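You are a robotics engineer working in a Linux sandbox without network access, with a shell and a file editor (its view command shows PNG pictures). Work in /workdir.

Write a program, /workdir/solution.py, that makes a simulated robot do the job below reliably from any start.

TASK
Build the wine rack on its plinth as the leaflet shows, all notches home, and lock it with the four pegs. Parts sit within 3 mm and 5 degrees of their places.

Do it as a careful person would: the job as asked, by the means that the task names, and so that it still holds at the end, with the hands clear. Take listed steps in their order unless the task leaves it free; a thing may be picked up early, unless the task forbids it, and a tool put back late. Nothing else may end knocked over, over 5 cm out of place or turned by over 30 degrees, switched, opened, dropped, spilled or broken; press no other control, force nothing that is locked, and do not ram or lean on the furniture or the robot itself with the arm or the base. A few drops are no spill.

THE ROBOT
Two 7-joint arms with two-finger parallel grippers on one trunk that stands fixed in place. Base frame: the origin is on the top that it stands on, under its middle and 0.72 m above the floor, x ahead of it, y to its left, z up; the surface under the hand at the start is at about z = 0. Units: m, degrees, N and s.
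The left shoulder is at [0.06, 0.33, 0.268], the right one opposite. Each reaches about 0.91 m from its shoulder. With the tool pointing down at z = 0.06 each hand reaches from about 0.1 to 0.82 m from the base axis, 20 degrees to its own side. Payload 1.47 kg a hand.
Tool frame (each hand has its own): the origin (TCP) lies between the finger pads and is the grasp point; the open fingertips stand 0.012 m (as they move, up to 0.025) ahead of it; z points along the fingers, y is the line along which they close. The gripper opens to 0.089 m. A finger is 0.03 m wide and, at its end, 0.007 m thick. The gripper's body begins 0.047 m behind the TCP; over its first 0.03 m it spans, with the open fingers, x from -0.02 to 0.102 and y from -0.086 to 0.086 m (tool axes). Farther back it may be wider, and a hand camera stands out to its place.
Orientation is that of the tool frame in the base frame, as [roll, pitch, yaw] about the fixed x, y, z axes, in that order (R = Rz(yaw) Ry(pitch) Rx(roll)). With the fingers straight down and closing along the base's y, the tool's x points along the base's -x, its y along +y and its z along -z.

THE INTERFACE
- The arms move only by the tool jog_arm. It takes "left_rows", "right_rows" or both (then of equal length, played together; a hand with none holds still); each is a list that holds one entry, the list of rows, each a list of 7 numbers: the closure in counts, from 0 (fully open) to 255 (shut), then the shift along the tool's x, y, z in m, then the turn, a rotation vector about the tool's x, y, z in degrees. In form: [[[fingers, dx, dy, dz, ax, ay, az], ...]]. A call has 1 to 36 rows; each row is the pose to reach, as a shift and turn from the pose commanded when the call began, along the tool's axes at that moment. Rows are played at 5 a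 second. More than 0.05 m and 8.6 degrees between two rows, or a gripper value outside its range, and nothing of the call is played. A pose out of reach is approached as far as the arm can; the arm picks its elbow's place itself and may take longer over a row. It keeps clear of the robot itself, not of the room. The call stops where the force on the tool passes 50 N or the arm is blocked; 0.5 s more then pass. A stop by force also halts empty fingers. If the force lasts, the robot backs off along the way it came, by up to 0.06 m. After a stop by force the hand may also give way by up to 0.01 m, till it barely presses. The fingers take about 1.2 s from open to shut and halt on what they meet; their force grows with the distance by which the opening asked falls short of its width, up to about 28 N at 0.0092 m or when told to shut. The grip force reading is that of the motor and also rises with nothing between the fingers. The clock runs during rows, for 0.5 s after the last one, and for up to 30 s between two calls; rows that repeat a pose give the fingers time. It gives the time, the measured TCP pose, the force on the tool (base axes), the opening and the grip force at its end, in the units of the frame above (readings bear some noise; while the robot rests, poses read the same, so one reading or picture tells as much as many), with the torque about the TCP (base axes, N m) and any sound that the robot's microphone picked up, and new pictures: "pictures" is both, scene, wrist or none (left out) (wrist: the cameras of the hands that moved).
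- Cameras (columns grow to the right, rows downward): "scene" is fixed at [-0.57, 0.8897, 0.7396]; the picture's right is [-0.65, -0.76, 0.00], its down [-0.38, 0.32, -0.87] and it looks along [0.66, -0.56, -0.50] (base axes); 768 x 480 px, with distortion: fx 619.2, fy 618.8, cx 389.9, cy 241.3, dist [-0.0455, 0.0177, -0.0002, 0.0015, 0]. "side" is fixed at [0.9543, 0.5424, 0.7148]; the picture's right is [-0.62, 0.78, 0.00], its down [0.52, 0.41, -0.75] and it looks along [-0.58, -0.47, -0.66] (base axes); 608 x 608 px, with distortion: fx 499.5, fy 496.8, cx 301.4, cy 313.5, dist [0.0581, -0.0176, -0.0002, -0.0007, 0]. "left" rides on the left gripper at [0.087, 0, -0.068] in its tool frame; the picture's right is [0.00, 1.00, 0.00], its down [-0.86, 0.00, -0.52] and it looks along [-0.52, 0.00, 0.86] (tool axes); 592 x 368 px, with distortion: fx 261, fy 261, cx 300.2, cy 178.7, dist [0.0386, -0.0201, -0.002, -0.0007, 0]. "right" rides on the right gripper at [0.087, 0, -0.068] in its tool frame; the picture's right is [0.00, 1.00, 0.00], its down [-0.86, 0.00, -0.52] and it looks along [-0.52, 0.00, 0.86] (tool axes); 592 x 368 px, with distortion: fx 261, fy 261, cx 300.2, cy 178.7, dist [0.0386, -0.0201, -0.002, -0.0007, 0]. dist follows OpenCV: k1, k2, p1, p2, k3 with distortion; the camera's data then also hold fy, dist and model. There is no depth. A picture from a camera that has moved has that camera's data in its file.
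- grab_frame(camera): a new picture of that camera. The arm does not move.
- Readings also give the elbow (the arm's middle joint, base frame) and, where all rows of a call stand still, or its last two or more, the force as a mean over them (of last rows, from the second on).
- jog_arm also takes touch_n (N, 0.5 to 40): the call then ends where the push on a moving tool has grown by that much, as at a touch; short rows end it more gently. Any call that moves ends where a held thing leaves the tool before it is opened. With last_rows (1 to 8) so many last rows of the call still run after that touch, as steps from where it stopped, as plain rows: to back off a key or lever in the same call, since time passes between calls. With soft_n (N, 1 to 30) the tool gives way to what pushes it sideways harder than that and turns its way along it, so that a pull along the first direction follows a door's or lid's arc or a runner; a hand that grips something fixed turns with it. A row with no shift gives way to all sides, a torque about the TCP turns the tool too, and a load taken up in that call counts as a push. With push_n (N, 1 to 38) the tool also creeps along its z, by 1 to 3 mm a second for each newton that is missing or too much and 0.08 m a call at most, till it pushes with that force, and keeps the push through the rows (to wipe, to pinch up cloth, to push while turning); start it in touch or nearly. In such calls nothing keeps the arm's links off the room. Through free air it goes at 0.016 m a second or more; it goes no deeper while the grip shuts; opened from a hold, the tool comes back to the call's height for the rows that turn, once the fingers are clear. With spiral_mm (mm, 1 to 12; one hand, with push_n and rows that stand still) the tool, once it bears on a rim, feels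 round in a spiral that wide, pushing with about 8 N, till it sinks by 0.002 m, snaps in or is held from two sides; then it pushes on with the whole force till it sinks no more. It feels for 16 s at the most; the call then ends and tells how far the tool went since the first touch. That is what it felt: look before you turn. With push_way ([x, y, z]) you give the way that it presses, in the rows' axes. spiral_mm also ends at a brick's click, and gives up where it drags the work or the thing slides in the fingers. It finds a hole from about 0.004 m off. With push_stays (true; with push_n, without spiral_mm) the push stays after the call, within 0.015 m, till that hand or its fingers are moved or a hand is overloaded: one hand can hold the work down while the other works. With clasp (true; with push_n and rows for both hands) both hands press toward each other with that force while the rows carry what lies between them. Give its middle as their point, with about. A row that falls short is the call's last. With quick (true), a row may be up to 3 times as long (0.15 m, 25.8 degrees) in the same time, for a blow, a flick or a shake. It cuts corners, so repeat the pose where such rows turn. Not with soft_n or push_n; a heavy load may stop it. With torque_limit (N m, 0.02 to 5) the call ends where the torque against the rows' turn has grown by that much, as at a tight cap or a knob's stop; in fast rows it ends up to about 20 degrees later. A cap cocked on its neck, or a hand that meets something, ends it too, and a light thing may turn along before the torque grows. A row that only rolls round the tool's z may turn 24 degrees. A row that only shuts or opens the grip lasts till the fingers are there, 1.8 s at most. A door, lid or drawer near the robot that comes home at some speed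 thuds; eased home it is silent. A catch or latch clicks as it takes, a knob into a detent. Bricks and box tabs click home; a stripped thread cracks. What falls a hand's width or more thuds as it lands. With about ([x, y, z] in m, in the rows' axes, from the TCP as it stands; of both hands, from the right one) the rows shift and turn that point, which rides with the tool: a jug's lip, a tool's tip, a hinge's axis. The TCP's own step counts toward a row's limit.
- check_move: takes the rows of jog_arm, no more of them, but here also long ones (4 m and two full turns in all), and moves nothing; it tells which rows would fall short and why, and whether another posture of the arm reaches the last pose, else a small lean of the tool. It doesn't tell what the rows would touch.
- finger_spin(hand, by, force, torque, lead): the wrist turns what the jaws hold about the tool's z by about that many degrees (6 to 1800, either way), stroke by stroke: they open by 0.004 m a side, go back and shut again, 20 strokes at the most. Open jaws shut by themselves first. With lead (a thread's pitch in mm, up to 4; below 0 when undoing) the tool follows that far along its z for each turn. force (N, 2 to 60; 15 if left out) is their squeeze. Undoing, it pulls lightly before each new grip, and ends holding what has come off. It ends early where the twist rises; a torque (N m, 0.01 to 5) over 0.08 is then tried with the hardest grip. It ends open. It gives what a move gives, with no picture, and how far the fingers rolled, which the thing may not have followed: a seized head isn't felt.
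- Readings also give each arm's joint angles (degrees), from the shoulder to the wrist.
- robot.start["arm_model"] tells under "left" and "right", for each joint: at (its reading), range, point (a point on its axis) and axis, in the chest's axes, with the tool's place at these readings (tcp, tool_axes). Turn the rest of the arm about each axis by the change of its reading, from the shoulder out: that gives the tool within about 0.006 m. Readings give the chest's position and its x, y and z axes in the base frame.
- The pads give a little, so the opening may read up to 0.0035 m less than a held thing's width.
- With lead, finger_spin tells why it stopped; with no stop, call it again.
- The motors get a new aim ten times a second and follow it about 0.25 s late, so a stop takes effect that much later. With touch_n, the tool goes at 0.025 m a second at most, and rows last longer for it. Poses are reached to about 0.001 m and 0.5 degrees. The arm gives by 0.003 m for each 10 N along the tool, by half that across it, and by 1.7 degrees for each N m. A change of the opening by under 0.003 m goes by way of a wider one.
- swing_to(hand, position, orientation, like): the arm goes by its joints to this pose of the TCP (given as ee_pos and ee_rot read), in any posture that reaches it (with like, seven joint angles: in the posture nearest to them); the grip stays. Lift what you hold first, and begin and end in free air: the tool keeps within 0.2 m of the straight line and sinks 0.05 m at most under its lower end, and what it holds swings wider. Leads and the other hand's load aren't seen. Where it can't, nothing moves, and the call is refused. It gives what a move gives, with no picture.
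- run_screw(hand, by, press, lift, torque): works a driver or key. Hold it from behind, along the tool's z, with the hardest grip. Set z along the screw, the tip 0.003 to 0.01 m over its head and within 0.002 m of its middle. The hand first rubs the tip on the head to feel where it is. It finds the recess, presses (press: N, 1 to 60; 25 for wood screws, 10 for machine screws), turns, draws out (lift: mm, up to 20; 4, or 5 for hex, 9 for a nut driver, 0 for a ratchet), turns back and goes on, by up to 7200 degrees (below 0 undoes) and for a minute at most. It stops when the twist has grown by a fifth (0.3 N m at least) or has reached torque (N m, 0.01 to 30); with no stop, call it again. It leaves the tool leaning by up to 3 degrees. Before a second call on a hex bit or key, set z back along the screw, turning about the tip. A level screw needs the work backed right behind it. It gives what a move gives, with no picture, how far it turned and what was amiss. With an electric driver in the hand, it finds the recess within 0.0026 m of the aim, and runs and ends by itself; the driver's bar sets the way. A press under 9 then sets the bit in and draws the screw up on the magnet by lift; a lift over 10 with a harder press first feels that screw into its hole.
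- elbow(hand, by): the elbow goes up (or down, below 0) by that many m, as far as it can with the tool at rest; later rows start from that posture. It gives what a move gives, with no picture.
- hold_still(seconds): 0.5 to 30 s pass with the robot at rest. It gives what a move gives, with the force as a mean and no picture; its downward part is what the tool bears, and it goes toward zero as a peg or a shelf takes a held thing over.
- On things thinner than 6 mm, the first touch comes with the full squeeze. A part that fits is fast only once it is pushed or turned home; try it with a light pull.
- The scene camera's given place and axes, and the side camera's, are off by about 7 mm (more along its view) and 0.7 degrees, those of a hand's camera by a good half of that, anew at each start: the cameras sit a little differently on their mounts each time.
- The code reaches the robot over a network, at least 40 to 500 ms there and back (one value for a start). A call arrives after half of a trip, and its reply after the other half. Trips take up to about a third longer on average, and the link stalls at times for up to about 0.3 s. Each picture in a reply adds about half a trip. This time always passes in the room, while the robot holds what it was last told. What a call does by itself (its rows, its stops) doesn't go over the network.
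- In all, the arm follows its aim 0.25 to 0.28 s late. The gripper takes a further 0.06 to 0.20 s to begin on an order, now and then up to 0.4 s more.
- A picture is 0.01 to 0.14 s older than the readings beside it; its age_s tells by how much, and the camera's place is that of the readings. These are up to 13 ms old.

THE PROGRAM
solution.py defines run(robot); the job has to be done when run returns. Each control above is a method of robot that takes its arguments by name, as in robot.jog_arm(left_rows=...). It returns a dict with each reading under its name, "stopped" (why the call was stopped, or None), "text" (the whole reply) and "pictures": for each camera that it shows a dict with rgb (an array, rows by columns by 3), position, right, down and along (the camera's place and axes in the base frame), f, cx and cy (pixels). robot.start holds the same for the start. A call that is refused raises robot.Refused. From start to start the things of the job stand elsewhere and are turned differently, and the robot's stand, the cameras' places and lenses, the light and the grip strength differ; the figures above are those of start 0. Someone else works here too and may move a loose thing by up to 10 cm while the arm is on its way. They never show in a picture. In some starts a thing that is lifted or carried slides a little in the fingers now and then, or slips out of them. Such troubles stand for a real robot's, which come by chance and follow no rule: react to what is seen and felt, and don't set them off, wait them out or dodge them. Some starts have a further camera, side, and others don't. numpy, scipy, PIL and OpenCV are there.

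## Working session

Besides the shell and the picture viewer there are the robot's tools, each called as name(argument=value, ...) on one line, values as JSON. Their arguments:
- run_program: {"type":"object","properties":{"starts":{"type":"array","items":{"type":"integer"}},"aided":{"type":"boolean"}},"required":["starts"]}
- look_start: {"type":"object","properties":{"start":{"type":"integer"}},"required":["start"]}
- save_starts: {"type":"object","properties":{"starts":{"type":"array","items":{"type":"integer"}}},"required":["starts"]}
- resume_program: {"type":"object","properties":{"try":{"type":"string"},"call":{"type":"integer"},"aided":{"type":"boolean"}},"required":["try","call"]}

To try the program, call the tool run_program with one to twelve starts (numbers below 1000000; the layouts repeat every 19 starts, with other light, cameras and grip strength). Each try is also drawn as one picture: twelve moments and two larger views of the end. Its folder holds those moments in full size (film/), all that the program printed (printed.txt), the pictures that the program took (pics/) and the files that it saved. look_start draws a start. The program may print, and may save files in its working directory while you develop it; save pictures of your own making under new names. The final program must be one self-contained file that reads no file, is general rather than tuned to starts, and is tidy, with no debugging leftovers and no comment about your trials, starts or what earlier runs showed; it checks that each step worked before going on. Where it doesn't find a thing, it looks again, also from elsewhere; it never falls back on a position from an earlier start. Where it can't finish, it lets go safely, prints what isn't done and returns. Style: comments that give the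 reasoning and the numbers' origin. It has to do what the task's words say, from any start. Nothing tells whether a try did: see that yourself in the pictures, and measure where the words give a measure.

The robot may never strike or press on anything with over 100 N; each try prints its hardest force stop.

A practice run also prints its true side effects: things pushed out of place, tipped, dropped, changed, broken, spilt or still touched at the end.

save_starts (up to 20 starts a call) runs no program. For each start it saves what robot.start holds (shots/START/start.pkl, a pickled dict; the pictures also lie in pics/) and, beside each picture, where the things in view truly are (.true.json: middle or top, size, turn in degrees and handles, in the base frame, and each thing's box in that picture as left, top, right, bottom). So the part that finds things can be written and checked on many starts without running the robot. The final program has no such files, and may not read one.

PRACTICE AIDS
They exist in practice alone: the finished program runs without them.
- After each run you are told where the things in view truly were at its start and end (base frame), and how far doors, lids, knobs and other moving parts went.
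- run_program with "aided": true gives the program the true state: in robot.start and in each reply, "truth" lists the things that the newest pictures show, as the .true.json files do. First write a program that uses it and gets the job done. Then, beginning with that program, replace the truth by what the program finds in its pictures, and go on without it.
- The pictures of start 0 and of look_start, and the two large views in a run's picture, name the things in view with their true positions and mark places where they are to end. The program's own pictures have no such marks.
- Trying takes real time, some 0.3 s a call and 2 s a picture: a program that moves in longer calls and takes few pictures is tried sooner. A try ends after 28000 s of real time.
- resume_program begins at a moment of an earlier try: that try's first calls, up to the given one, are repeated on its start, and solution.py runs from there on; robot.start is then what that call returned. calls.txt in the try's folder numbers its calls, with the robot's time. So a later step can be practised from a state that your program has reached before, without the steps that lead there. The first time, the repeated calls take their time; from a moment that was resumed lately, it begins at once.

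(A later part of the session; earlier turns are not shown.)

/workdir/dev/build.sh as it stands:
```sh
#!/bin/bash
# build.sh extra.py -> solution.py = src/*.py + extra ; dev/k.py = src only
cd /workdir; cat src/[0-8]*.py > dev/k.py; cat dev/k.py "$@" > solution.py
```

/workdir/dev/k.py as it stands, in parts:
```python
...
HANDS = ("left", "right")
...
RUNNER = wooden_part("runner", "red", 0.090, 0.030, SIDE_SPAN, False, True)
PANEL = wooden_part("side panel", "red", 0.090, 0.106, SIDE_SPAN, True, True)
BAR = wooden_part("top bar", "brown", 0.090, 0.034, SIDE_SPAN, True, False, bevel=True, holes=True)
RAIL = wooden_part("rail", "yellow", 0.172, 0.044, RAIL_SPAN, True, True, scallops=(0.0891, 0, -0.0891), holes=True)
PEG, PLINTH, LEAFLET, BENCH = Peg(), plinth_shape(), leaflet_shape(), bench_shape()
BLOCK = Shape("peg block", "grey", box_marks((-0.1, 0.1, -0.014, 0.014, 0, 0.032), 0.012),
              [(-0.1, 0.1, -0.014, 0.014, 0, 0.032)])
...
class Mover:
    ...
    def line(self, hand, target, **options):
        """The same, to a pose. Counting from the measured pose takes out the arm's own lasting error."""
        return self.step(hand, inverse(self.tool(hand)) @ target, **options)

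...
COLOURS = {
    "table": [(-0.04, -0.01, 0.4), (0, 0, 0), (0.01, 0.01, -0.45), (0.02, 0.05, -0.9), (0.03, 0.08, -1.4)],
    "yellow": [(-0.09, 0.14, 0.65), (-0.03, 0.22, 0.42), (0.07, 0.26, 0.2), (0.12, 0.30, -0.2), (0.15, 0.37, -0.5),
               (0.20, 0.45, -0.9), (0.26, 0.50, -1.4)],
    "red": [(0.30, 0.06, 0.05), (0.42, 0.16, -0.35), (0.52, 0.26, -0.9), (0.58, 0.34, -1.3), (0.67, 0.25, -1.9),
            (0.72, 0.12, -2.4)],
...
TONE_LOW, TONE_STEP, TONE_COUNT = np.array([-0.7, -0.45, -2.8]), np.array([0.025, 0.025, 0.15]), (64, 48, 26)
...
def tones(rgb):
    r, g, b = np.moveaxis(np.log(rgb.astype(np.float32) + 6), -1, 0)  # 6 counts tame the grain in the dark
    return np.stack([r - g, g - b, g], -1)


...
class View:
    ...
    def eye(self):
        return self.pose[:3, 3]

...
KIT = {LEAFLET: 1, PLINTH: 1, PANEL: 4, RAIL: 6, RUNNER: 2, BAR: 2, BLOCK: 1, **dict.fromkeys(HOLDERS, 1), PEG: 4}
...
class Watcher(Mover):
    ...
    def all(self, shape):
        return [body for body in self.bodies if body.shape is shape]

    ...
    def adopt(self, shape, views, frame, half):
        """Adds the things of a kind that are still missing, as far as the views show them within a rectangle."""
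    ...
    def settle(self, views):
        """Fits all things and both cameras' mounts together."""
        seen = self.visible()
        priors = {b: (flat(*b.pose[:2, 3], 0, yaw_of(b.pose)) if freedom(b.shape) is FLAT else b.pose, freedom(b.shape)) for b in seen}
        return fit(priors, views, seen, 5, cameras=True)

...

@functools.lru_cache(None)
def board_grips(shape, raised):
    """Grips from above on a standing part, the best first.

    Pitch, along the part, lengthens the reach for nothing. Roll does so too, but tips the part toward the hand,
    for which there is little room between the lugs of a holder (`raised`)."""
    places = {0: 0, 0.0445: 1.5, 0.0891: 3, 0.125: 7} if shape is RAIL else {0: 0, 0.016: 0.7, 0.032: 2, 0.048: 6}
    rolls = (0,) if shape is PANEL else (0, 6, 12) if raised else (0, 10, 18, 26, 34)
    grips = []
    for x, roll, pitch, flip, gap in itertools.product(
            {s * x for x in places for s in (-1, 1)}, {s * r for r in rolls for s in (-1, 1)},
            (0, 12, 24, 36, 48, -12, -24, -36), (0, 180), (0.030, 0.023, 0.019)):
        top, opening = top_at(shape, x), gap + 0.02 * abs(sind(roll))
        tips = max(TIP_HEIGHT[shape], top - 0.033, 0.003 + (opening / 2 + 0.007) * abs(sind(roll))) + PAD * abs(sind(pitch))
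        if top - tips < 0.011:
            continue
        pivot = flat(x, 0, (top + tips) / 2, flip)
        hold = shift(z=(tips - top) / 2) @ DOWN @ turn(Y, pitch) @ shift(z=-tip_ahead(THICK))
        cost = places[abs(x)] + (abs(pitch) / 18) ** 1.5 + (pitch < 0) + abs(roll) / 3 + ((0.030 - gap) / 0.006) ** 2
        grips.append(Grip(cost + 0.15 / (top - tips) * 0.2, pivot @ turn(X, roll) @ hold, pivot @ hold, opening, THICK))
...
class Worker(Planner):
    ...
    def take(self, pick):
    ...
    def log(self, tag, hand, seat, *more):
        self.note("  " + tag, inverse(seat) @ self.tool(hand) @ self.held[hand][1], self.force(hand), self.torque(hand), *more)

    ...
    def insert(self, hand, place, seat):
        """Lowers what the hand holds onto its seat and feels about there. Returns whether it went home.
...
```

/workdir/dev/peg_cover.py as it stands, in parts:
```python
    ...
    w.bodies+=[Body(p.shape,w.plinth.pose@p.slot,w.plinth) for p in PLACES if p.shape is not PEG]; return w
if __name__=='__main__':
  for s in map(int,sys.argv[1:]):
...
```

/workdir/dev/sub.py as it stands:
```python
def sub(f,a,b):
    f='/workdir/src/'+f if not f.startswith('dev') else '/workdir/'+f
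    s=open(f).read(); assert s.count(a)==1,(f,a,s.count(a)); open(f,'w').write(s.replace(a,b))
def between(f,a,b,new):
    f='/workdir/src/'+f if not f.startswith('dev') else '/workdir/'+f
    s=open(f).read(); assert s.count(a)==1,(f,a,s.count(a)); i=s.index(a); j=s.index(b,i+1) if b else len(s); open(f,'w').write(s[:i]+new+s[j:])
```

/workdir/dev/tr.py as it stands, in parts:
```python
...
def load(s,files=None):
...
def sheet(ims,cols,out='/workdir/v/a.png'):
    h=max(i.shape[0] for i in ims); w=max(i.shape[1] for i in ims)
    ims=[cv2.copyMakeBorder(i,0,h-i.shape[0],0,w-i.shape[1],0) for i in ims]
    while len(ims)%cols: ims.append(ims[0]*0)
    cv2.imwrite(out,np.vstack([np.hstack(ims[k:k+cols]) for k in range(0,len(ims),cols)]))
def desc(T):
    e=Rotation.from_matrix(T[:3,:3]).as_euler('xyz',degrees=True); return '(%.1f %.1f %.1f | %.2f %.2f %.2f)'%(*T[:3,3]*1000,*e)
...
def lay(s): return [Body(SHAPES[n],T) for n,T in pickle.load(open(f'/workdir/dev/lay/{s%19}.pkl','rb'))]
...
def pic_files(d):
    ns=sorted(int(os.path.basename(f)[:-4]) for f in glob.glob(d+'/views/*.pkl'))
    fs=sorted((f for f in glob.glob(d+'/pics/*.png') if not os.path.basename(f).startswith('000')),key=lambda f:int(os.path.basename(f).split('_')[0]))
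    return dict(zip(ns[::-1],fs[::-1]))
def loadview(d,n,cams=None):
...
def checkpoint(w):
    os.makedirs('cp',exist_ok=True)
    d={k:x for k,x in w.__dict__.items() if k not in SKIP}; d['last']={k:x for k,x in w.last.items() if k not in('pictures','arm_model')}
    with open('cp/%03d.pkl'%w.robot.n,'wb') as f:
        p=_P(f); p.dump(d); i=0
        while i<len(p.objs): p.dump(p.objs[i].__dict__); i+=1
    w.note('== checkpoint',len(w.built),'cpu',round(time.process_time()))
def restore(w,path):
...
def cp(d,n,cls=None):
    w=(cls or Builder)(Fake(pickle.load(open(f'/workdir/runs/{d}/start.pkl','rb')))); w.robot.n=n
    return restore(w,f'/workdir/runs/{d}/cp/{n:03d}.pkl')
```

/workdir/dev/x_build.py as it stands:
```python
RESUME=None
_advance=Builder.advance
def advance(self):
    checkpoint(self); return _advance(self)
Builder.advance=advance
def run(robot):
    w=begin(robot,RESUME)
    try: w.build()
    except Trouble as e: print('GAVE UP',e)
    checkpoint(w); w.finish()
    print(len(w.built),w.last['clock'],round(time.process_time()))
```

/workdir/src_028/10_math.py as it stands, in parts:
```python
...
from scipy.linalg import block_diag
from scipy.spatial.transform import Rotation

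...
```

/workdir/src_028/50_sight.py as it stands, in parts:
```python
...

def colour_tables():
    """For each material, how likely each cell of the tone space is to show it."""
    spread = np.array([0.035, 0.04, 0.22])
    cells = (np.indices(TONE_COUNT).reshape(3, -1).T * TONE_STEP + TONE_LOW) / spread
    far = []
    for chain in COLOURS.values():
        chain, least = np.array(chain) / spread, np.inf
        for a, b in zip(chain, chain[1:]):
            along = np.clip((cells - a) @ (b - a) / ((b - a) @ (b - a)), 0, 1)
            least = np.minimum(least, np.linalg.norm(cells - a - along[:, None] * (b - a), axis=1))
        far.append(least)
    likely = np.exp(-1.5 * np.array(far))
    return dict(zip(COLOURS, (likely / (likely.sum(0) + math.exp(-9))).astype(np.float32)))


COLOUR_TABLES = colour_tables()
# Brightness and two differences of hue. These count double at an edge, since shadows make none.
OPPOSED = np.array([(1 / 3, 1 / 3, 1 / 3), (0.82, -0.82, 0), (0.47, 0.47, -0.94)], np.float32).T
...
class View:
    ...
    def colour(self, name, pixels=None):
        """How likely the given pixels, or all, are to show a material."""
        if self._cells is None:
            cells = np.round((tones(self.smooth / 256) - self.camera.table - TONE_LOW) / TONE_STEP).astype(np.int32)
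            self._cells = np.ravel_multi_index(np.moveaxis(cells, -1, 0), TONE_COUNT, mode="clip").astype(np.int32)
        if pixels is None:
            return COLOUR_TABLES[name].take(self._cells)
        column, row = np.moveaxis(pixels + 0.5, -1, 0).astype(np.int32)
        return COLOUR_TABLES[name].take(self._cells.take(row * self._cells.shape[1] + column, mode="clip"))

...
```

View /workdir/v/a.png

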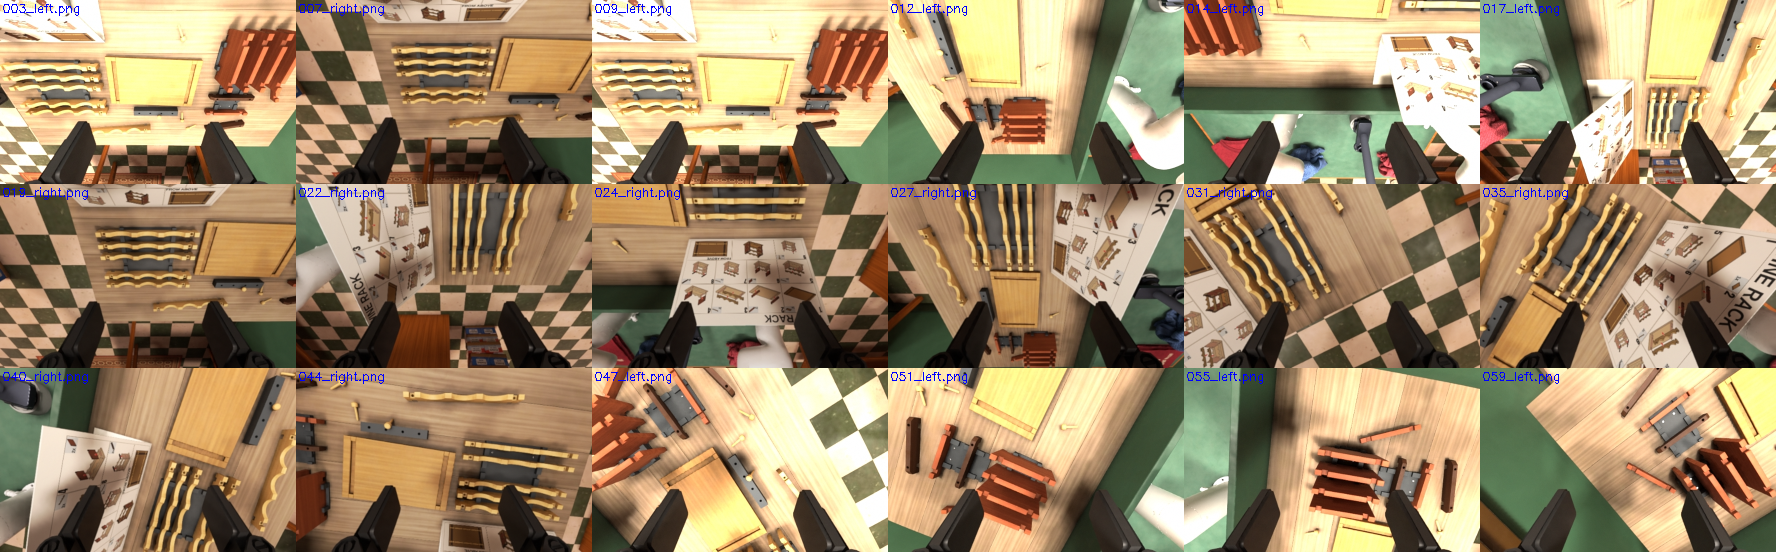

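```bash
cd /workdir && python3 - <<'E'
import sys,pickle; sys.path.insert(0,'dev')
from tr import *
C=pickle.load(open('dev/colours.pkl','rb'))
def feats(rgb):
    g=rgb[...,1].astype(float)
    return np.median(g[300:340,110:150]),np.median(g[300:340,450:490]),rgb.mean(),np.percentile(g,95)
rows=[]
for d in sorted(glob.glob('runs/02[278]_start*')):
    s=int(d.split('start')[1])
    for h in HANDS:
        f=f'{d}/pics/000_{h}.png'
        if (s,h,'bench') in C and os.path.exists(f):
            rows.append((s,s%19,h=='left',np.median(C[(s,h,'bench')][:,1]),*feats(cv2.imread(f))))
R=np.array(rows); np.set_printoptions(precision=1,suppress=True,linewidth=200)
o=np.argsort(R[:,3]); print(R[np.r_[o[:4],o[-9:]]]); print(np.corrcoef(R[:,3:].T)[0].round(2)*100)
rows=[]
for d in sorted(glob.glob('shots/5???')):
    s=int(d[6:])
    for h in HANDS:
        f=f'{d}/pics/000_{h}.png'
        if os.path.exists(f): rows.append((s,s%19,h=='left',*feats(cv2.imread(f))))
R=np.array(rows); o=np.argsort(R[:,3]+R[:,4]); print(R[np.r_[o[:4],o[-12:]]])
ims=[cv2.resize(cv2.imread(f),None,fx=.5,fy=.5) for f in ['runs/028_start88/pics/000_left.png','runs/028_start88/pics/000_right.png','runs/028_start90/pics/000_right.png','runs/028_start82/pics/000_left.png']+['shots/%d/pics/000_%s.png'%(R[i,0],'left' if R[i,2] else 'right') for i in o[-6:]]]
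sheet(ims,5)
E
```

```text
[[ 82.    6.    1.   63.6  21.   22.   61.9 132. ]
 [ 52.   14.    1.   83.9  19.   25.   81.2 149. ]
 [ 91.   15.    0.   89.1  13.   12.   73.7 172. ]
 [ 67.   10.    0.   89.4   6.    8.5  54.8 116. ]
 [ 76.    0.    0.  145.5  18.   19.   99.1 196. ]
 [ 55.   17.    0.  147.4   8.5  12.  113.9 220. ]
 [ 76.    0.    1.  153.4  17.   15.  118.8 202. ]
 [ 47.    9.    0.  153.9  29.   34.5 119.7 218. ]
 [ 54.   16.    1.  154.6  27.   36.  124.8 206. ]
 [ 55.   17.    1.  164.1  23.   17.  130.8 227. ]
 [ 54.   16.    0.  166.5  31.   44.  134.6 236. ]
 [ 90.   14.    0.  175.8  38.   54.  145.1 254. ]
 [ 88.   12.    1.  216.9  44.   57.  170.2 255. ]]
[100.  51.  54.  86.  79.]
[[5033.    17.     0.     5.     7.    86.9  189. ]
 [5038.     3.     1.     8.     5.    84.4  176. ]
 [5012.    15.     0.     5.     9.    76.1  147. ]
 [5052.    17.     0.     5.     9.    91.7  190. ]
 [5093.     1.     1.    33.    31.   102.1  165. ]
 [5008.    11.     1.    36.    29.   100.9  185. ]
 [5065.    11.     0.    21.    46.   125.6  222. ]
 [5061.     7.     0.    28.    39.   116.7  205. ]
 [5043.     8.     0.    28.    42.   113.6  192. ]
 [5098.     6.     1.    37.    33.   105.6  183. ]
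 [5006.     9.     0.    36.    36.   110.7  199. ]
 [5036.     1.     0.    30.    42.   125.2  220. ]
 [5042.     7.     0.    38.    35.   112.7  195. ]
 [5011.    14.     0.    59.    22.    86.2  163. ]
 [5060.     6.     0.    40.    46.   129.   231. ]
 [5060.     6.     1.   132.    21.   100.7  202. ]]
```

View /workdir/v/a.png

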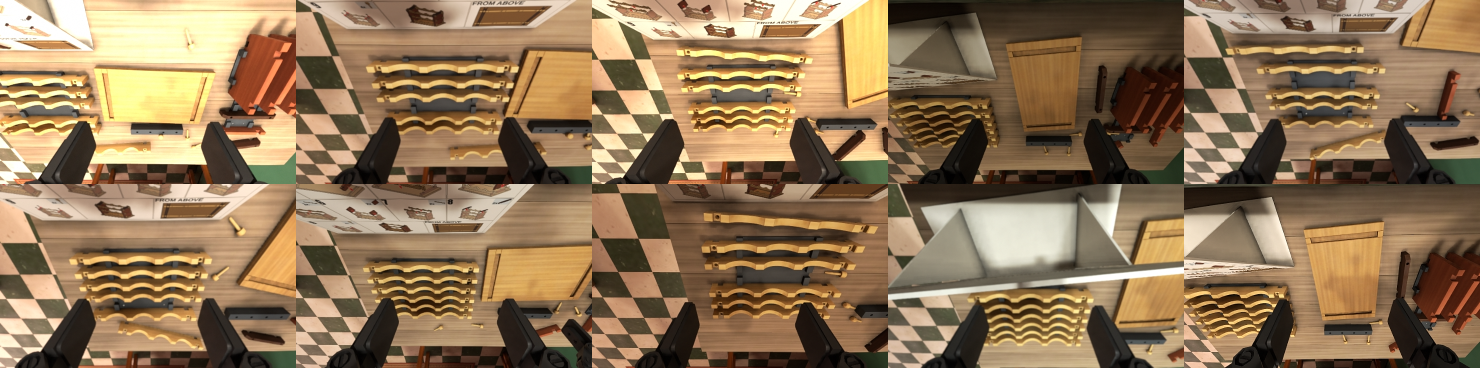

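```bash
cd /workdir && cat > dev/colours3.py <<'E'
import sys,pickle,time; sys.path.insert(0,'dev')
from tr import *
from scipy.spatial import cKDTree
C=pickle.load(open('dev/colours.pkl','rb'))
if not os.path.exists('dev/ceil.pkl'):
    ce={}
    for d in sorted(glob.glob('runs/02[278]_start*')):
        s=int(d.split('start')[1])
        if (s,'left','tone') not in C or min(pic_files(d))>20: continue
        for h in HANDS:
            fs=[f for n,f in sorted(pic_files(d).items()) if h in f and n<27]
            A=np.vstack([cv2.GaussianBlur(cv2.imread(f)[...,::-1],(0,0),0.7)[:230:4,::4].reshape(-1,3) for f in fs])
            ce[s,h]=np.percentile(A,[99,99.9],axis=0)
    pickle.dump(ce,open('dev/ceil.pkl','wb'))
ce=pickle.load(open('dev/ceil.pkl','rb'))
spread=np.array([0.035,0.04,0.22]); cells=(np.indices(TONE_COUNT).reshape(3,-1).T*TONE_STEP+TONE_LOW)/spread
def tables(COL,table,ceil,shares,pts):
    far=[]
    for chain in COL.values():
        p=np.vstack([np.linspace(a,b,12) for a,b in zip(chain,chain[1:])])+table
        rgb=np.exp(p@[[1,0,0],[0,0,-1],[1,1,1]])-6
        q=np.vstack([tones(np.minimum(rgb,ceil*s)) for s in shares])-table
        far.append(cKDTree(q/spread).query(pts/spread)[0])
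    L=np.exp(-1.5*np.array(far)); return dict(zip(COL,L/(L.sum(0)+math.exp(-9))))
NEW=dict(COLOURS)
NEW['yellow']=[(-0.04,0.22,0.75)]+COLOURS['yellow'][1:]
NEW['table']=[(-0.01,0,0.4)]+COLOURS['table'][1:]
NEW['white']=[(-0.2,-0.22,0.9)]+COLOURS['white'][1:]
keys=sorted({k[:2] for k in C},key=lambda k:np.median(C[(*k,'bench')][:,1]))
variants={'old':(COLOURS,(9,)),'a':(NEW,(1,)),'b':(NEW,(1,0.9)),'c':(NEW,(1,0.9,0.8))}
np.set_printoptions(precision=0,suppress=True,linewidth=220); tot={v:[] for v in variants}
for k in keys:
    t=C[(*k,'tone')][0]; sets=[]
    for name,top,col in (('rail',1,'yellow'),('rail',0,'yellow'),('peg',0,'yellow'),('plinth',0,'yellow'),('bench',0,'yellow'),('bench',1,'yellow'),('leaflet',1,'yellow'),('leaflet',1,'white'),('bench',0,'table'),('side panel',1,'red')):
        A=C.get((*k,name),np.ones((2,7)))[:,:3]
        if top: A=A[A[:,1]>=np.percentile(A[:,1],70)]
        sets.append((tones(A[:: max(1,len(A)//500)])-t,col))
    pts=np.vstack([s for s,_ in sets]); cut=np.cumsum([0]+[len(s) for s,_ in sets]); line=[]
    for v,(COL,sh) in variants.items():
        T=tables(COL,t,ce[k][1],sh,pts); r=np.array([100*T[c][a:b].mean() for (_,c),a,b in zip(sets,cut,cut[1:])]); tot[v].append(r); line.append(r)
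    if k in keys[-10:]+keys[:2]: print(k,ce[k][1],*[l.round().astype(int) for l in line])
for v in variants: print(v,np.mean(tot[v],0),np.min(tot[v],0),np.max(tot[v],0))
E
python3 dev/colours3.py
```

```text
(82, 'left') [171. 165. 147.] [100  98  99  99   0   0   0 100  97  98] [100  98  99  99   0   0   0 100  97  98] [100  98  99  99   0   0   0 100  97  98] [100  98  99  99   0   0   0 100  97  98]
(52, 'left') [189. 172. 152.] [100  98 100  98   0   0   0  99  97  99] [100  98 100  98   0   0   0  99  97  99] [100  98 100  98   0   1   0  99  97  99] [100  98 100  98   0   1  10  89  97  99]
(33, 'left') [254. 246. 231.] [ 93  97 100  99   0   0   0  99  96 100] [ 88  95  99  99   1   2   0  99  94 100] [ 80  93  98  99   1   2   5  94  95 100] [ 80  92  98  98   1   2  36  62  94 100]
(76, 'right') [255. 246. 227.] [77 88 97 98  0  0  0 98 93 98] [89 90 95 98  0  1  0 98 89 98] [54 75 89 98  1  2  2 96 92 99] [54 75 89 98  1  2 34 64 92 99]
(55, 'right') [251. 236. 228.] [54 83 97 98  0  0  0 97 96 99] [89 94 97 98  4 13  2 97 92 99] [ 83  93  97  98   5  16  31  68  91 100] [ 83  92  97  97   5  16  34  52  87 100]
(76, 'left') [255. 254. 242.] [ 81  93  98  99   0   0   0  98  95 100] [ 87  94  96  99   0   1   0  98  92 100] [ 59  85  93  98   0   1   2  96  95 100] [ 59  85  93  98   0   1  38  60  95 100]
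(47, 'right') [255. 255. 255.] [ 98  99 100  99   0   0   0  99  99 100] [ 99  99 100  99   0   0   0  99  99 100] [ 99  99 100  99   0   0   5  94  99 100] [ 99  99 100  98   0   0  23  74  97 100]
(54, 'left') [255. 251. 238.] [ 94  97  99 100   0   0   0  99  95 100] [ 82  94  95 100   0   1   0  99  95 100] [ 79  93  95  99   0   1  13  86  95 100] [ 78  93  94  98   0   1  36  59  90 100]
(55, 'left') [254. 253. 248.] [ 41  76  95 100   0   0   0  98  96 100] [ 76  88  95 100   4  12  13  86  91 100] [ 74  87  95 100   6  15  52  47  90 100] [ 73  86  92  99   6  15  37  33  86 100]
(54, 'right') [255. 255. 245.] [ 85  94  98  98   0   0   0  97  93 100] [ 66  89  95  98   0   0   9  89  93 100] [ 65  88  95  97   0   0  39  58  84 100] [ 53  83  91  95   0   0  32  48  78 100]
(90, 'right') [255. 255. 255.] [ 32  77  69  92   3   3   0  85  92 100] [ 97  97  98  99   3   3   6  93  94 100] [ 96  97  97  99   3   3  31  67  85 100] [ 96  95  96  98   3   3  31  56  84 100]
(88, 'left') [255. 255. 255.] [10 66 61 60  2  3  0 72 62 81] [61 83 93 96 15 46  6 92 78 98] [58 82 93 94 15 44 35 63 75 99] [57 80 92 91 15 43 30 55 73 99]
old [95. 97. 98. 98.  0.  0.  0. 99. 97. 99.] [10. 66. 61. 60.  0.  0.  0. 72. 62. 81.] [100. 100. 100. 100.   3.   3.   0. 100.  99. 100.]
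a [97. 98. 99. 99.  1.  2.  1. 99. 96. 99.] [61. 83. 93. 96.  0.  0.  0. 86. 78. 93.] [100. 100. 100. 100.  15.  46.  13. 100.  99. 100.]
b [96. 98. 99. 99.  2.  4.  4. 95. 96. 99.] [54. 75. 89. 94.  0.  0.  0. 47. 75. 93.] [100. 100. 100. 100.  15.  44.  52. 100.  99. 100.]
c [95. 97. 99. 99.  2.  4. 15. 83. 95. 99.] [53. 75. 89. 91.  0.  0.  0. 33. 73. 93.] [100. 100. 100. 100.  15.  43.  42. 100.  99. 100.]
```

```bash
cd /workdir && python3 - <<'E'
s=open('dev/colours3.py').read()
s=s.replace("""        p=np.vstack([np.linspace(a,b,12) for a,b in zip(chain,chain[1:])])+table
        rgb=np.exp(p@[[1,0,0],[0,0,-1],[1,1,1]])-6
        q=np.vstack([tones(np.minimum(rgb,ceil*s)) for s in shares])-table""",
"""        M=np.array([[1,0,0],[0,0,-1],[1,1,1]])
        f=np.exp(np.vstack([np.linspace(a,b,12) for a,b in zip(chain,chain[1:])])@M)
        q=[]
        for c,p in shares:
            T=np.minimum(np.exp(table@M)/c,0.97); T=T/(1-T**p)**(1/p); x=f*T
            q.append(tones(np.minimum(c*x/(1+x**p)**(1/p)-6,255))-table)
        q=np.vstack(q)""")
s=s.replace("variants={'old':(COLOURS,(9,)),'a':(NEW,(1,)),'b':(NEW,(1,0.9)),'c':(NEW,(1,0.9,0.8))}",
"variants={'hard':(COLOURS,[(999,9)]),'a':(NEW,[(999,9),(265,6)]),'b':(NEW,[(999,9),(261,12),(265,4)]),'c':(COLOURS,[(999,9),(265,5)])}")
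open('dev/colours3.py','w').write(s)
E
python3 dev/colours3.py
```

```text
(82, 'left') [171. 165. 147.] [100  98  99  99   0   0   0 100  97  98] [100  98  99  99   0   0   0 100  97  98] [100  98  99  99   0   0   0 100  97  98] [100  98  99  99   0   0   0 100  97  98]
(52, 'left') [189. 172. 152.] [100  98 100  98   0   0   0  99  97  99] [100  98 100  98   0   0   0  99  97  99] [100  98 100  98   0   0   0 100  97  99] [100  98 100  98   0   0   0 100  97  99]
(33, 'left') [254. 246. 231.] [ 85  94  99  99   0   0   0  99  96 100] [ 96  98 100  99   0   1   0  99  97  99] [ 97  99 100  99   0   1   0  99  96  99] [ 98  99 100  99   0   1   0  99  96  99]
(76, 'right') [255. 246. 227.] [66 81 93 98  0  0  0 98 93 98] [91 93 98 98  0  0  0 99 95 99] [95 95 99 98  0  1  0 98 95 98] [97 96 99 98  0  1  0 98 95 98]
(55, 'right') [251. 236. 228.] [51 81 94 98  0  1  0 99 96 99] [ 82  92  98  99   0   1   0  98  96 100] [86 94 99 99  1  2  0 98 96 99] [ 85  94  98  99   1   2   0  98  96 100]
(76, 'left') [255. 254. 242.] [ 84  93  97  99   0   0   0  98  95 100] [ 96  98  99  99   0   1   0  99  96 100] [ 97  99  99  99   1   3   0  99  95 100] [ 98  99 100  99   1   2   0  99  96 100]
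(47, 'right') [255. 255. 255.] [100 100 100  99   0   0   0  99  99 100] [100 100 100  99   0   0   0  99  99 100] [100  99 100  99   0   1   0  98  98 100] [100 100 100  99   0   1   0  98  98 100]
(54, 'left') [255. 251. 238.] [ 82  94  96 100   0   0   0  99  96 100] [ 95  98  99  99   0   1   0  99  96 100] [97 98 99 99  1  1  0 99 96 99] [98 98 99 99  1  1  0 99 96 99]
(55, 'left') [254. 253. 248.] [ 79  89  95 100   3   8   5  94  93 100] [ 86  93  99 100   3   6   6  91  94 100] [ 87  94  99 100   4   7   5  93  92 100] [ 89  95  99 100   3   6   3  94  94 100]
(54, 'right') [255. 255. 245.] [ 69  90  96  98   0   0   5  93  93 100] [ 89  95  99  97   0   0   4  93  94 100] [ 93  96  99  97   0   1   4  94  93 100] [ 93  96  99  97   0   1   2  95  94 100]
(90, 'right') [255. 255. 255.] [ 97  97  98  99   3   3   3  96  94 100] [ 97  98  98  99   3   4   5  93  93 100] [97 98 98 99  3  5  4 94 91 99] [ 97  98  98  99   3   5   3  95  92 100]
(88, 'left') [255. 255. 255.] [61 84 94 96 15 45  3 95 78 98] [62 85 93 95 19 52  6 93 74 94] [62 85 93 94 21 51  6 93 70 87] [60 85 94 95 20 50  3 95 72 92]
hard [96. 98. 99. 99.  0.  1.  0. 99. 97. 99.] [51. 81. 93. 96.  0.  0.  0. 93. 78. 93.] [100. 100. 100. 100.  15.  45.   5. 100.  99. 100.]
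a [98. 99. 99. 99.  0.  1.  0. 99. 97. 99.] [62. 85. 93. 95.  0.  0.  0. 91. 74. 93.] [100. 100. 100. 100.  19.  52.   6. 100.  99. 100.]
b [98. 99. 99. 99.  1.  1.  0. 99. 97. 99.] [62. 85. 93. 94.  0.  0.  0. 93. 70. 87.] [100. 100. 100. 100.  21.  51.   6. 100.  99. 100.]
c [99. 99. 99. 99.  1.  1.  0. 99. 97. 99.] [60. 85. 94. 95.  0.  0.  0. 94. 72. 92.] [100. 100. 100. 100.  20.  50.   3. 100.  99. 100.]
```

```bash
cd /workdir && cat src/10_math.py | head -30; python3 - <<'E'
import sys; sys.path.insert(0,'dev')
from sub import *
between('50_sight.py','def colour_tables():','# Brightness and two differences','''@functools.lru_cache(None)
def colour_tables(table):
    """For each material, how likely each cell of the tone space is to show it, given the table's tone.

    In a bright picture the channels run into white one by one: sharply in some cameras, in a bend in others."""
    spread, to_channels = np.array([0.035, 0.04, 0.22]), np.array([(1, 0, 0), (0, 0, -1), (1, 1, 1)])
    cells = np.indices(TONE_COUNT).reshape(3, -1).T * TONE_STEP + TONE_LOW + table
    level, far = np.minimum(np.exp(table @ to_channels) / 265, 0.97), []
    for chain in COLOURS.values():
        ratios, shown = np.exp(np.vstack([np.linspace(a, b, 12) for a, b in zip(chain, chain[1:])]) @ to_channels), []
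        for sharpness in (30, 5):
            light = (ratios * level) ** sharpness / (1 - level ** sharpness)
            shown.append(tones(np.minimum(265 * (light / (1 + light)) ** (1 / sharpness) - 6, 255)))
        far.append(KDTree(np.vstack(shown) / spread).query(cells / spread, distance_upper_bound=10)[0])
    likely = np.exp(-1.5 * np.array(far))
    return dict(zip(COLOURS, (likely / (likely.sum(0) + math.exp(-9))).astype(np.float32)))


''')
sub('50_sight.py','''        if pixels is None:
            return COLOUR_TABLES[name].take(self._cells)
''','''        likely = colour_tables(tuple(self.camera.table))[name]
        if pixels is None:
            return likely.take(self._cells)
''')
sub('50_sight.py','return COLOUR_TABLES[name].take(','return likely.take(')
sub('10_math.py','from scipy.spatial.transform','from scipy.spatial import KDTree\nfrom scipy.spatial.transform')
E
cat dev/sub.py; sed -n 1,50p src/50_sight.py; df -h /workdir | tail -1
```

```text
import collections
import contextlib
import functools
import itertools
import math

import cv2
import numpy as np
from scipy.linalg import block_diag
from scipy.spatial.transform import Rotation

X, Y, Z = np.eye(3)
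HANDS = ("left", "right")


# ---------------------------------------------------------------- poses
# A pose is a 4 x 4 matrix; lengths are in metres, angles in degrees unless a name says otherwise.

def pose(position=(0, 0, 0), rotation=np.eye(3)):
    t = np.eye(4)
    t[:3, :3], t[:3, 3] = rotation, position
    return t


def shift(x=0.0, y=0.0, z=0.0):
    return pose((x, y, z))


def turn(axis, degrees):
    return pose(rotation=cv2.Rodrigues(np.asarray(axis, float) * math.radians(degrees))[0])
def sub(f,a,b):
    f='/workdir/src/'+f if not f.startswith('dev') else '/workdir/'+f
    s=open(f).read(); assert s.count(a)==1,(f,a,s.count(a)); open(f,'w').write(s.replace(a,b))
def between(f,a,b,new):
    f='/workdir/src/'+f if not f.startswith('dev') else '/workdir/'+f
    s=open(f).read(); assert s.count(a)==1,(f,a,s.count(a)); i=s.index(a); j=s.index(b,i+1) if b else len(s); open(f,'w').write(s[:i]+new+s[j:])


# ---------------------------------------------------------------- pictures

# Each material as a chain of (log R/G, log G/B, log G), from lit to shaded, less the same three for the table top.
# Taken against the table, they hold for any colour cast and exposure.
COLOURS = {
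    "table": [(-0.04, -0.01, 0.4), (0, 0, 0), (0.01, 0.01, -0.45), (0.02, 0.05, -0.9), (0.03, 0.08, -1.4)],
    "yellow": [(-0.09, 0.14, 0.65), (-0.03, 0.22, 0.42), (0.07, 0.26, 0.2), (0.12, 0.30, -0.2), (0.15, 0.37, -0.5),
               (0.20, 0.45, -0.9), (0.26, 0.50, -1.4)],
    "red": [(0.30, 0.06, 0.05), (0.42, 0.16, -0.35), (0.52, 0.26, -0.9), (0.58, 0.34, -1.3), (0.67, 0.25, -1.9),
            (0.72, 0.12, -2.4)],
    "brown": [(0.09, -0.05, -0.55), (0.17, 0.02, -0.85), (0.25, 0.12, -1.2), (0.32, 0.22, -1.6), (0.30, 0.12, -2.3)],
    "grey": [(-0.22, -0.24, -0.3), (-0.20, -0.22, -0.8), (-0.15, -0.17, -1.3), (-0.06, -0.08, -2.0)],
    "white": [(-0.20, -0.22, 0.75), (-0.14, -0.14, 0.45), (-0.12, -0.10, 0.0)],
    "green": [(-0.46, -0.04, 0.1), (-0.50, 0.10, -0.6), (-0.45, 0.10, -1.3), (-0.19, 0.15, -0.9), (-0.19, 0.15, -0.4)],
}
TONE_LOW, TONE_STEP, TONE_COUNT = np.array([-0.7, -0.45, -2.8]), np.array([0.025, 0.025, 0.15]), (64, 48, 26)


@functools.lru_cache(None)
def colour_tables(table):
    """For each material, how likely each cell of the tone space is to show it, given the table's tone.

    In a bright picture the channels run into white one by one: sharply in some cameras, in a bend in others."""
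    spread, to_channels = np.array([0.035, 0.04, 0.22]), np.array([(1, 0, 0), (0, 0, -1), (1, 1, 1)])
    cells = np.indices(TONE_COUNT).reshape(3, -1).T * TONE_STEP + TONE_LOW + table
    level, far = np.minimum(np.exp(table @ to_channels) / 265, 0.97), []
    for chain in COLOURS.values():
        ratios, shown = np.exp(np.vstack([np.linspace(a, b, 12) for a, b in zip(chain, chain[1:])]) @ to_channels), []
        for sharpness in (30, 5):
            light = (ratios * level) ** sharpness / (1 - level ** sharpness)
            shown.append(tones(np.minimum(265 * (light / (1 + light)) ** (1 / sharpness) - 6, 255)))
        far.append(KDTree(np.vstack(shown) / spread).query(cells / spread, distance_upper_bound=10)[0])
    likely = np.exp(-1.5 * np.array(far))
    return dict(zip(COLOURS, (likely / (likely.sum(0) + math.exp(-9))).astype(np.float32)))


# Brightness and two differences of hue. These count double at an edge, since shadows make none.
OPPOSED = np.array([(1 / 3, 1 / 3, 1 / 3), (0.82, -0.82, 0), (0.47, 0.47, -0.94)], np.float32).T


def tones(rgb):
    r, g, b = np.moveaxis(np.log(rgb.astype(np.float32) + 6), -1, 0)  # 6 counts tame the grain in the dark
    return np.stack([r - g, g - b, g], -1)


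def sample(image, pixels):
    """The image's values at pixel positions of any array shape."""
    flat_pixels = pixels.reshape(-1, 2).astype(np.float32)
/dev/vda        252G  6.4G   75G   8% /
```

```bash
cd /workdir && dev/build.sh dev/x_common.py dev/x_build.py >/dev/null; cat > dev/replay_survey.py <<'E'
import sys,re,time; sys.path.insert(0,'dev')
from tr import *
def replay(d,rounds=1):
    L=open(f'runs/{d}/log.txt').read(); ns=sorted({int(n) for n in re.findall(r'#(\d+) found ',L.split('== checkpoint')[0])})[:rounds]
    c0=min(int(os.path.basename(f)[:-4]) for f in glob.glob(f'runs/{d}/cp/*.pkl')); w=cp(d,c0); s=int(d.split('start')[1])
    T=lay(s); w.bodies=[w.bench]; notes=[]
    w.note=lambda *a: notes.append(a) if a[0]=='found' else None
    for c in w.cameras.values(): c.error=np.eye(4); c.known=False
    for n in ns:
        w.views=[loadview('runs/'+d,k,w.cameras) for k in sorted(pic_files('runs/'+d)) if k<=n]
        for shape,count in KIT.items():
            if len(w.all(shape))<count:
                w.adopt(shape,w.views,w.bench.pose,(0.65,0.39))
                if shape in (PLINTH,BLOCK) and w.all(PLINTH): w.settle(w.views)
    out=[]
    for shape in (PLINTH,PANEL,RAIL,RUNNER,BAR,PEG):
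        F=[(a[2],a[3],a[4],min(np.linalg.norm((t.middle-a[1].middle)) for t in T if t.shape is shape)<0.008,a[1] in w.bodies) for a in notes if a[1].shape is shape]
        good=[f for f in F if f[3] and f[4]]; odd=[f for f in F if not(f[3] and f[4])]
        out.append('%s:%d%s %.2f/%.2f%s'%(shape.name.split()[-1][:4],len(good),'!!'*(len(good)<KIT[shape]),min([f[0] for f in good]+[9]),min([f[1] for f in good]+[9]),''.join(' (%s%s %.2f/%.2f/%d)'%('T' if f[3] else 'F','+' if f[4] else '-',*f[:3]) for f in odd[:4])))
    print(d,' '.join(out),flush=True)
if __name__=='__main__':
    for d in sys.argv[2:]: replay(d,int(sys.argv[1]))
E
(python3 dev/replay_survey.py 1 028_start90 027_start55 028_start88 027_start54 > /tmp/a.txt &  python3 dev/replay_survey.py 1 027_start67 022_start43 022_start42 028_start83 028_start77 >/tmp/b.txt; wait); cat /tmp/a.txt /tmp/b.txt
```

```text
028_start90 plin:1 0.68/0.76 pane:4 0.54/0.49 rail:6 0.65/0.71 runn:2 0.64/0.63 bar:2 0.50/0.73 peg:4 0.75/0.69
027_start55 plin:1 0.66/0.72 pane:4 0.65/0.52 rail:6 0.63/0.69 runn:2 0.64/0.71 bar:2 0.47/0.72 peg:4 0.73/0.70
028_start88 plin:1 0.77/0.68 pane:4 0.56/0.53 rail:6 0.48/0.68 runn:2 0.68/0.62 bar:2 0.48/0.65 peg:3!! 0.59/0.63 (T- 0.48/0.47/455)
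027_start54 plin:1 0.76/0.67 pane:4 0.61/0.58 rail:6 0.52/0.70 runn:2 0.71/0.65 bar:2 0.56/0.69 peg:4 0.74/0.61
027_start67 plin:1 0.71/0.77 pane:4 0.65/0.51 rail:6 0.71/0.70 runn:2 0.53/0.65 bar:2 0.67/0.66 peg:3!! 0.75/0.63 (F+ 0.69/0.64/71)
022_start43 plin:1 0.79/0.75 pane:4 0.65/0.61 rail:6 0.65/0.70 runn:2 0.77/0.71 bar:2 0.57/0.73 peg:3!! 0.72/0.64 (T- 0.67/0.56/77) (T- 0.59/0.49/99) (T- 0.57/0.49/217)
022_start42 plin:1 0.83/0.73 pane:4 0.78/0.65 rail:6 0.68/0.70 runn:2 0.68/0.64 bar:1!! 0.67/0.73 peg:4 0.71/0.61
028_start83 plin:1 0.65/0.68 pane:4 0.51/0.55 rail:6 0.68/0.69 runn:2 0.65/0.68 bar:2 0.40/0.67 peg:4 0.72/0.64
028_start77 plin:1 0.66/0.74 pane:4 0.60/0.59 rail:6 0.61/0.71 runn:2 0.75/0.73 bar:2 0.59/0.71 peg:4 0.50/0.66
```

```bash
cd /workdir && grep "found peg" runs/027_start67/log.txt runs/022_start43/log.txt runs/027_start55/log.txt| cut -c1-150; python3 - <<'E'
import sys; sys.path.insert(0,'dev')
from tr import *
for s in (67,43):
    for b in lay(s):
        if b.shape is PEG: print(s,b,desc(b.pose))
E
cat runs/027_start67/printed.txt runs/022_start43/printed.txt; tail -qn1 runs/027_*/printed.txt
```

```text
runs/027_start67/log.txt:  72.1 #42 found peg block at (0.214, -0.150, 0.016) 0.679 0.766 323
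runs/027_start67/log.txt:  72.1 #42 found peg at (0.153, 0.208, 0.006) 0.805 0.694 283
runs/027_start67/log.txt:  72.1 #42 found peg at (0.356, -0.291, 0.007) 0.756 0.635 406
runs/027_start67/log.txt:  72.1 #42 found peg at (0.271, -0.312, 0.008) 0.749 0.736 305
runs/027_start67/log.txt:  72.1 #42 found peg at (0.131, -0.139, 0.029) 0.687 0.580 70
runs/027_start67/log.txt:  72.1 #42 found peg at (0.119, -0.144, 0.014) 0.509 0.387 59
runs/027_start67/log.txt:  72.1 #42 found peg at (-0.084, -0.131, 0.040) 0.410 0.226 45
runs/027_start67/log.txt: 137.9 #70 found peg at (0.128, -0.147, 0.007) 0.770 0.708 254
runs/022_start43/log.txt:  70.6 #52 found peg block at (0.214, 0.149, 0.016) 0.681 0.784 437
runs/022_start43/log.txt:  70.6 #52 found peg at (0.553, -0.011, 0.007) 0.805 0.703 422
runs/022_start43/log.txt:  70.6 #52 found peg at (0.200, -0.024, 0.007) 0.790 0.700 411
runs/022_start43/log.txt:  70.6 #52 found peg at (0.015, 0.441, 0.005) 0.724 0.644 242
runs/022_start43/log.txt:  70.6 #52 found peg at (0.062, 0.215, 0.005) 0.667 0.520 102
runs/022_start43/log.txt:  70.6 #52 found peg at (0.063, 0.211, 0.006) 0.593 0.464 102
runs/022_start43/log.txt:  70.6 #52 found peg at (0.017, 0.441, 0.008) 0.566 0.439 255
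runs/022_start43/log.txt: 120.1 #76 found peg at (0.062, 0.215, 0.005) 0.750 0.559 206
runs/022_start43/log.txt: 120.1 #76 found peg at (0.060, 0.215, 0.001) 0.593 0.456 189
runs/022_start43/log.txt: 174.9 #107 found peg at (0.063, 0.215, 0.006) 0.772 0.653 366
runs/022_start43/log.txt:1370.4 #772 found peg at (0.090, -0.109, 0.007) 0.817 0.662 262
runs/027_start55/log.txt:  75.5 #54 found peg block at (0.214, -0.250, 0.016) 0.661 0.778 407
runs/027_start55/log.txt:  75.5 #54 found peg at (0.102, 0.035, 0.007) 0.814 0.683 397
runs/027_start55/log.txt:  75.5 #54 found peg at (0.436, -0.006, 0.005) 0.735 0.494 370
runs/027_start55/log.txt:  75.5 #54 found peg at (0.393, -0.008, 0.005) 0.731 0.523 386
runs/027_start55/log.txt:  75.5 #54 found peg at (0.165, -0.313, 0.007) 0.727 0.711 252
runs/027_start55/log.txt:  75.5 #54 found peg at (0.050, -0.081, 0.008) 0.687 0.668 284
runs/027_start55/log.txt:  75.5 #54 found peg at (0.432, 0.288, 0.026) 0.682 0.426 448
runs/027_start55/log.txt:  75.5 #54 found peg at (0.431, 0.194, 0.018) 0.680 0.388 384
runs/027_start55/log.txt:  75.5 #54 found peg at (0.388, 0.274, 0.033) 0.665 0.404 506
runs/027_start55/log.txt:  75.5 #54 found peg at (0.390, 0.204, 0.009) 0.664 0.447 299
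runs/027_start55/log.txt:  75.5 #54 found peg at (0.389, 0.112, 0.018) 0.660 0.469 279
runs/027_start55/log.txt:  75.5 #54 found peg at (0.431, 0.104, 0.031) 0.646 0.370 480
runs/027_start55/log.txt:  75.5 #54 found peg at (0.392, 0.024, 0.017) 0.606 0.439 344
runs/027_start55/log.txt:  75.5 #54 found peg at (0.436, 0.020, 0.018) 0.574 0.403 414
runs/027_start55/log.txt:  75.5 #54 found peg at (0.431, 0.275, 0.038) 0.573 0.386 484
runs/027_start55/log.txt:  75.5 #54 found peg at (0.389, 0.275, 0.038) 0.559 0.398 483
runs/027_start55/log.txt:  75.5 #54 found peg at (0.108, -0.171, 0.007) 0.552 0.669 308
runs/027_start55/log.txt: 322.3 #185 found peg at (0.166, 0.004, 0.007) 0.749 0.681 230
67 peg at (0.356, -0.290, 0.007) (343.4 -293.9 8.1 | -85.43 -0.18 105.36)
67 peg at (0.272, -0.312, 0.008) (274.4 -324.8 8.8 | -84.86 0.27 -168.08)
67 peg at (0.153, 0.208, 0.006) (145.2 197.6 7.4 | -85.12 1.72 143.57)
67 peg at (0.128, -0.147, 0.008) (114.8 -146.9 8.1 | -88.21 -0.42 89.05)
43 peg at (0.200, -0.023, 0.007) (201.0 -10.5 8.4 | -84.20 -0.23 -4.10)
43 peg at (0.554, -0.011, 0.007) (545.6 -1.4 8.3 | -82.23 -0.02 42.46)
43 peg at (0.015, 0.443, 0.007) (24.7 434.4 7.6 | -85.62 0.22 -132.97)
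43 peg at (0.063, 0.216, 0.007) (51.9 209.3 9.3 | -80.99 -0.32 119.89)
The rack is built and pegged.
18 1296.4 194
Setback: the rail at (0.307, 0.541, 0.100) slipped out of the left hand
Setback: the top bar at (0.124, -0.084, 0.065) slipped out of the left hand
Setback: the peg at (0.102, -0.102, 0.007) is not where it was put
The rack is built and pegged.
18 1427.8 285
18 1242.2 114
18 1285.7 124
16 2991.7 454
18 1081.7 118
18 1055.9 112
TypeError: cannot unpack non-iterable NoneType object
18 1076.7 115
18 1234.2 148
18 1154.2 132
18 1439.9 160
18 982.6 121
18 1296.4 194
```

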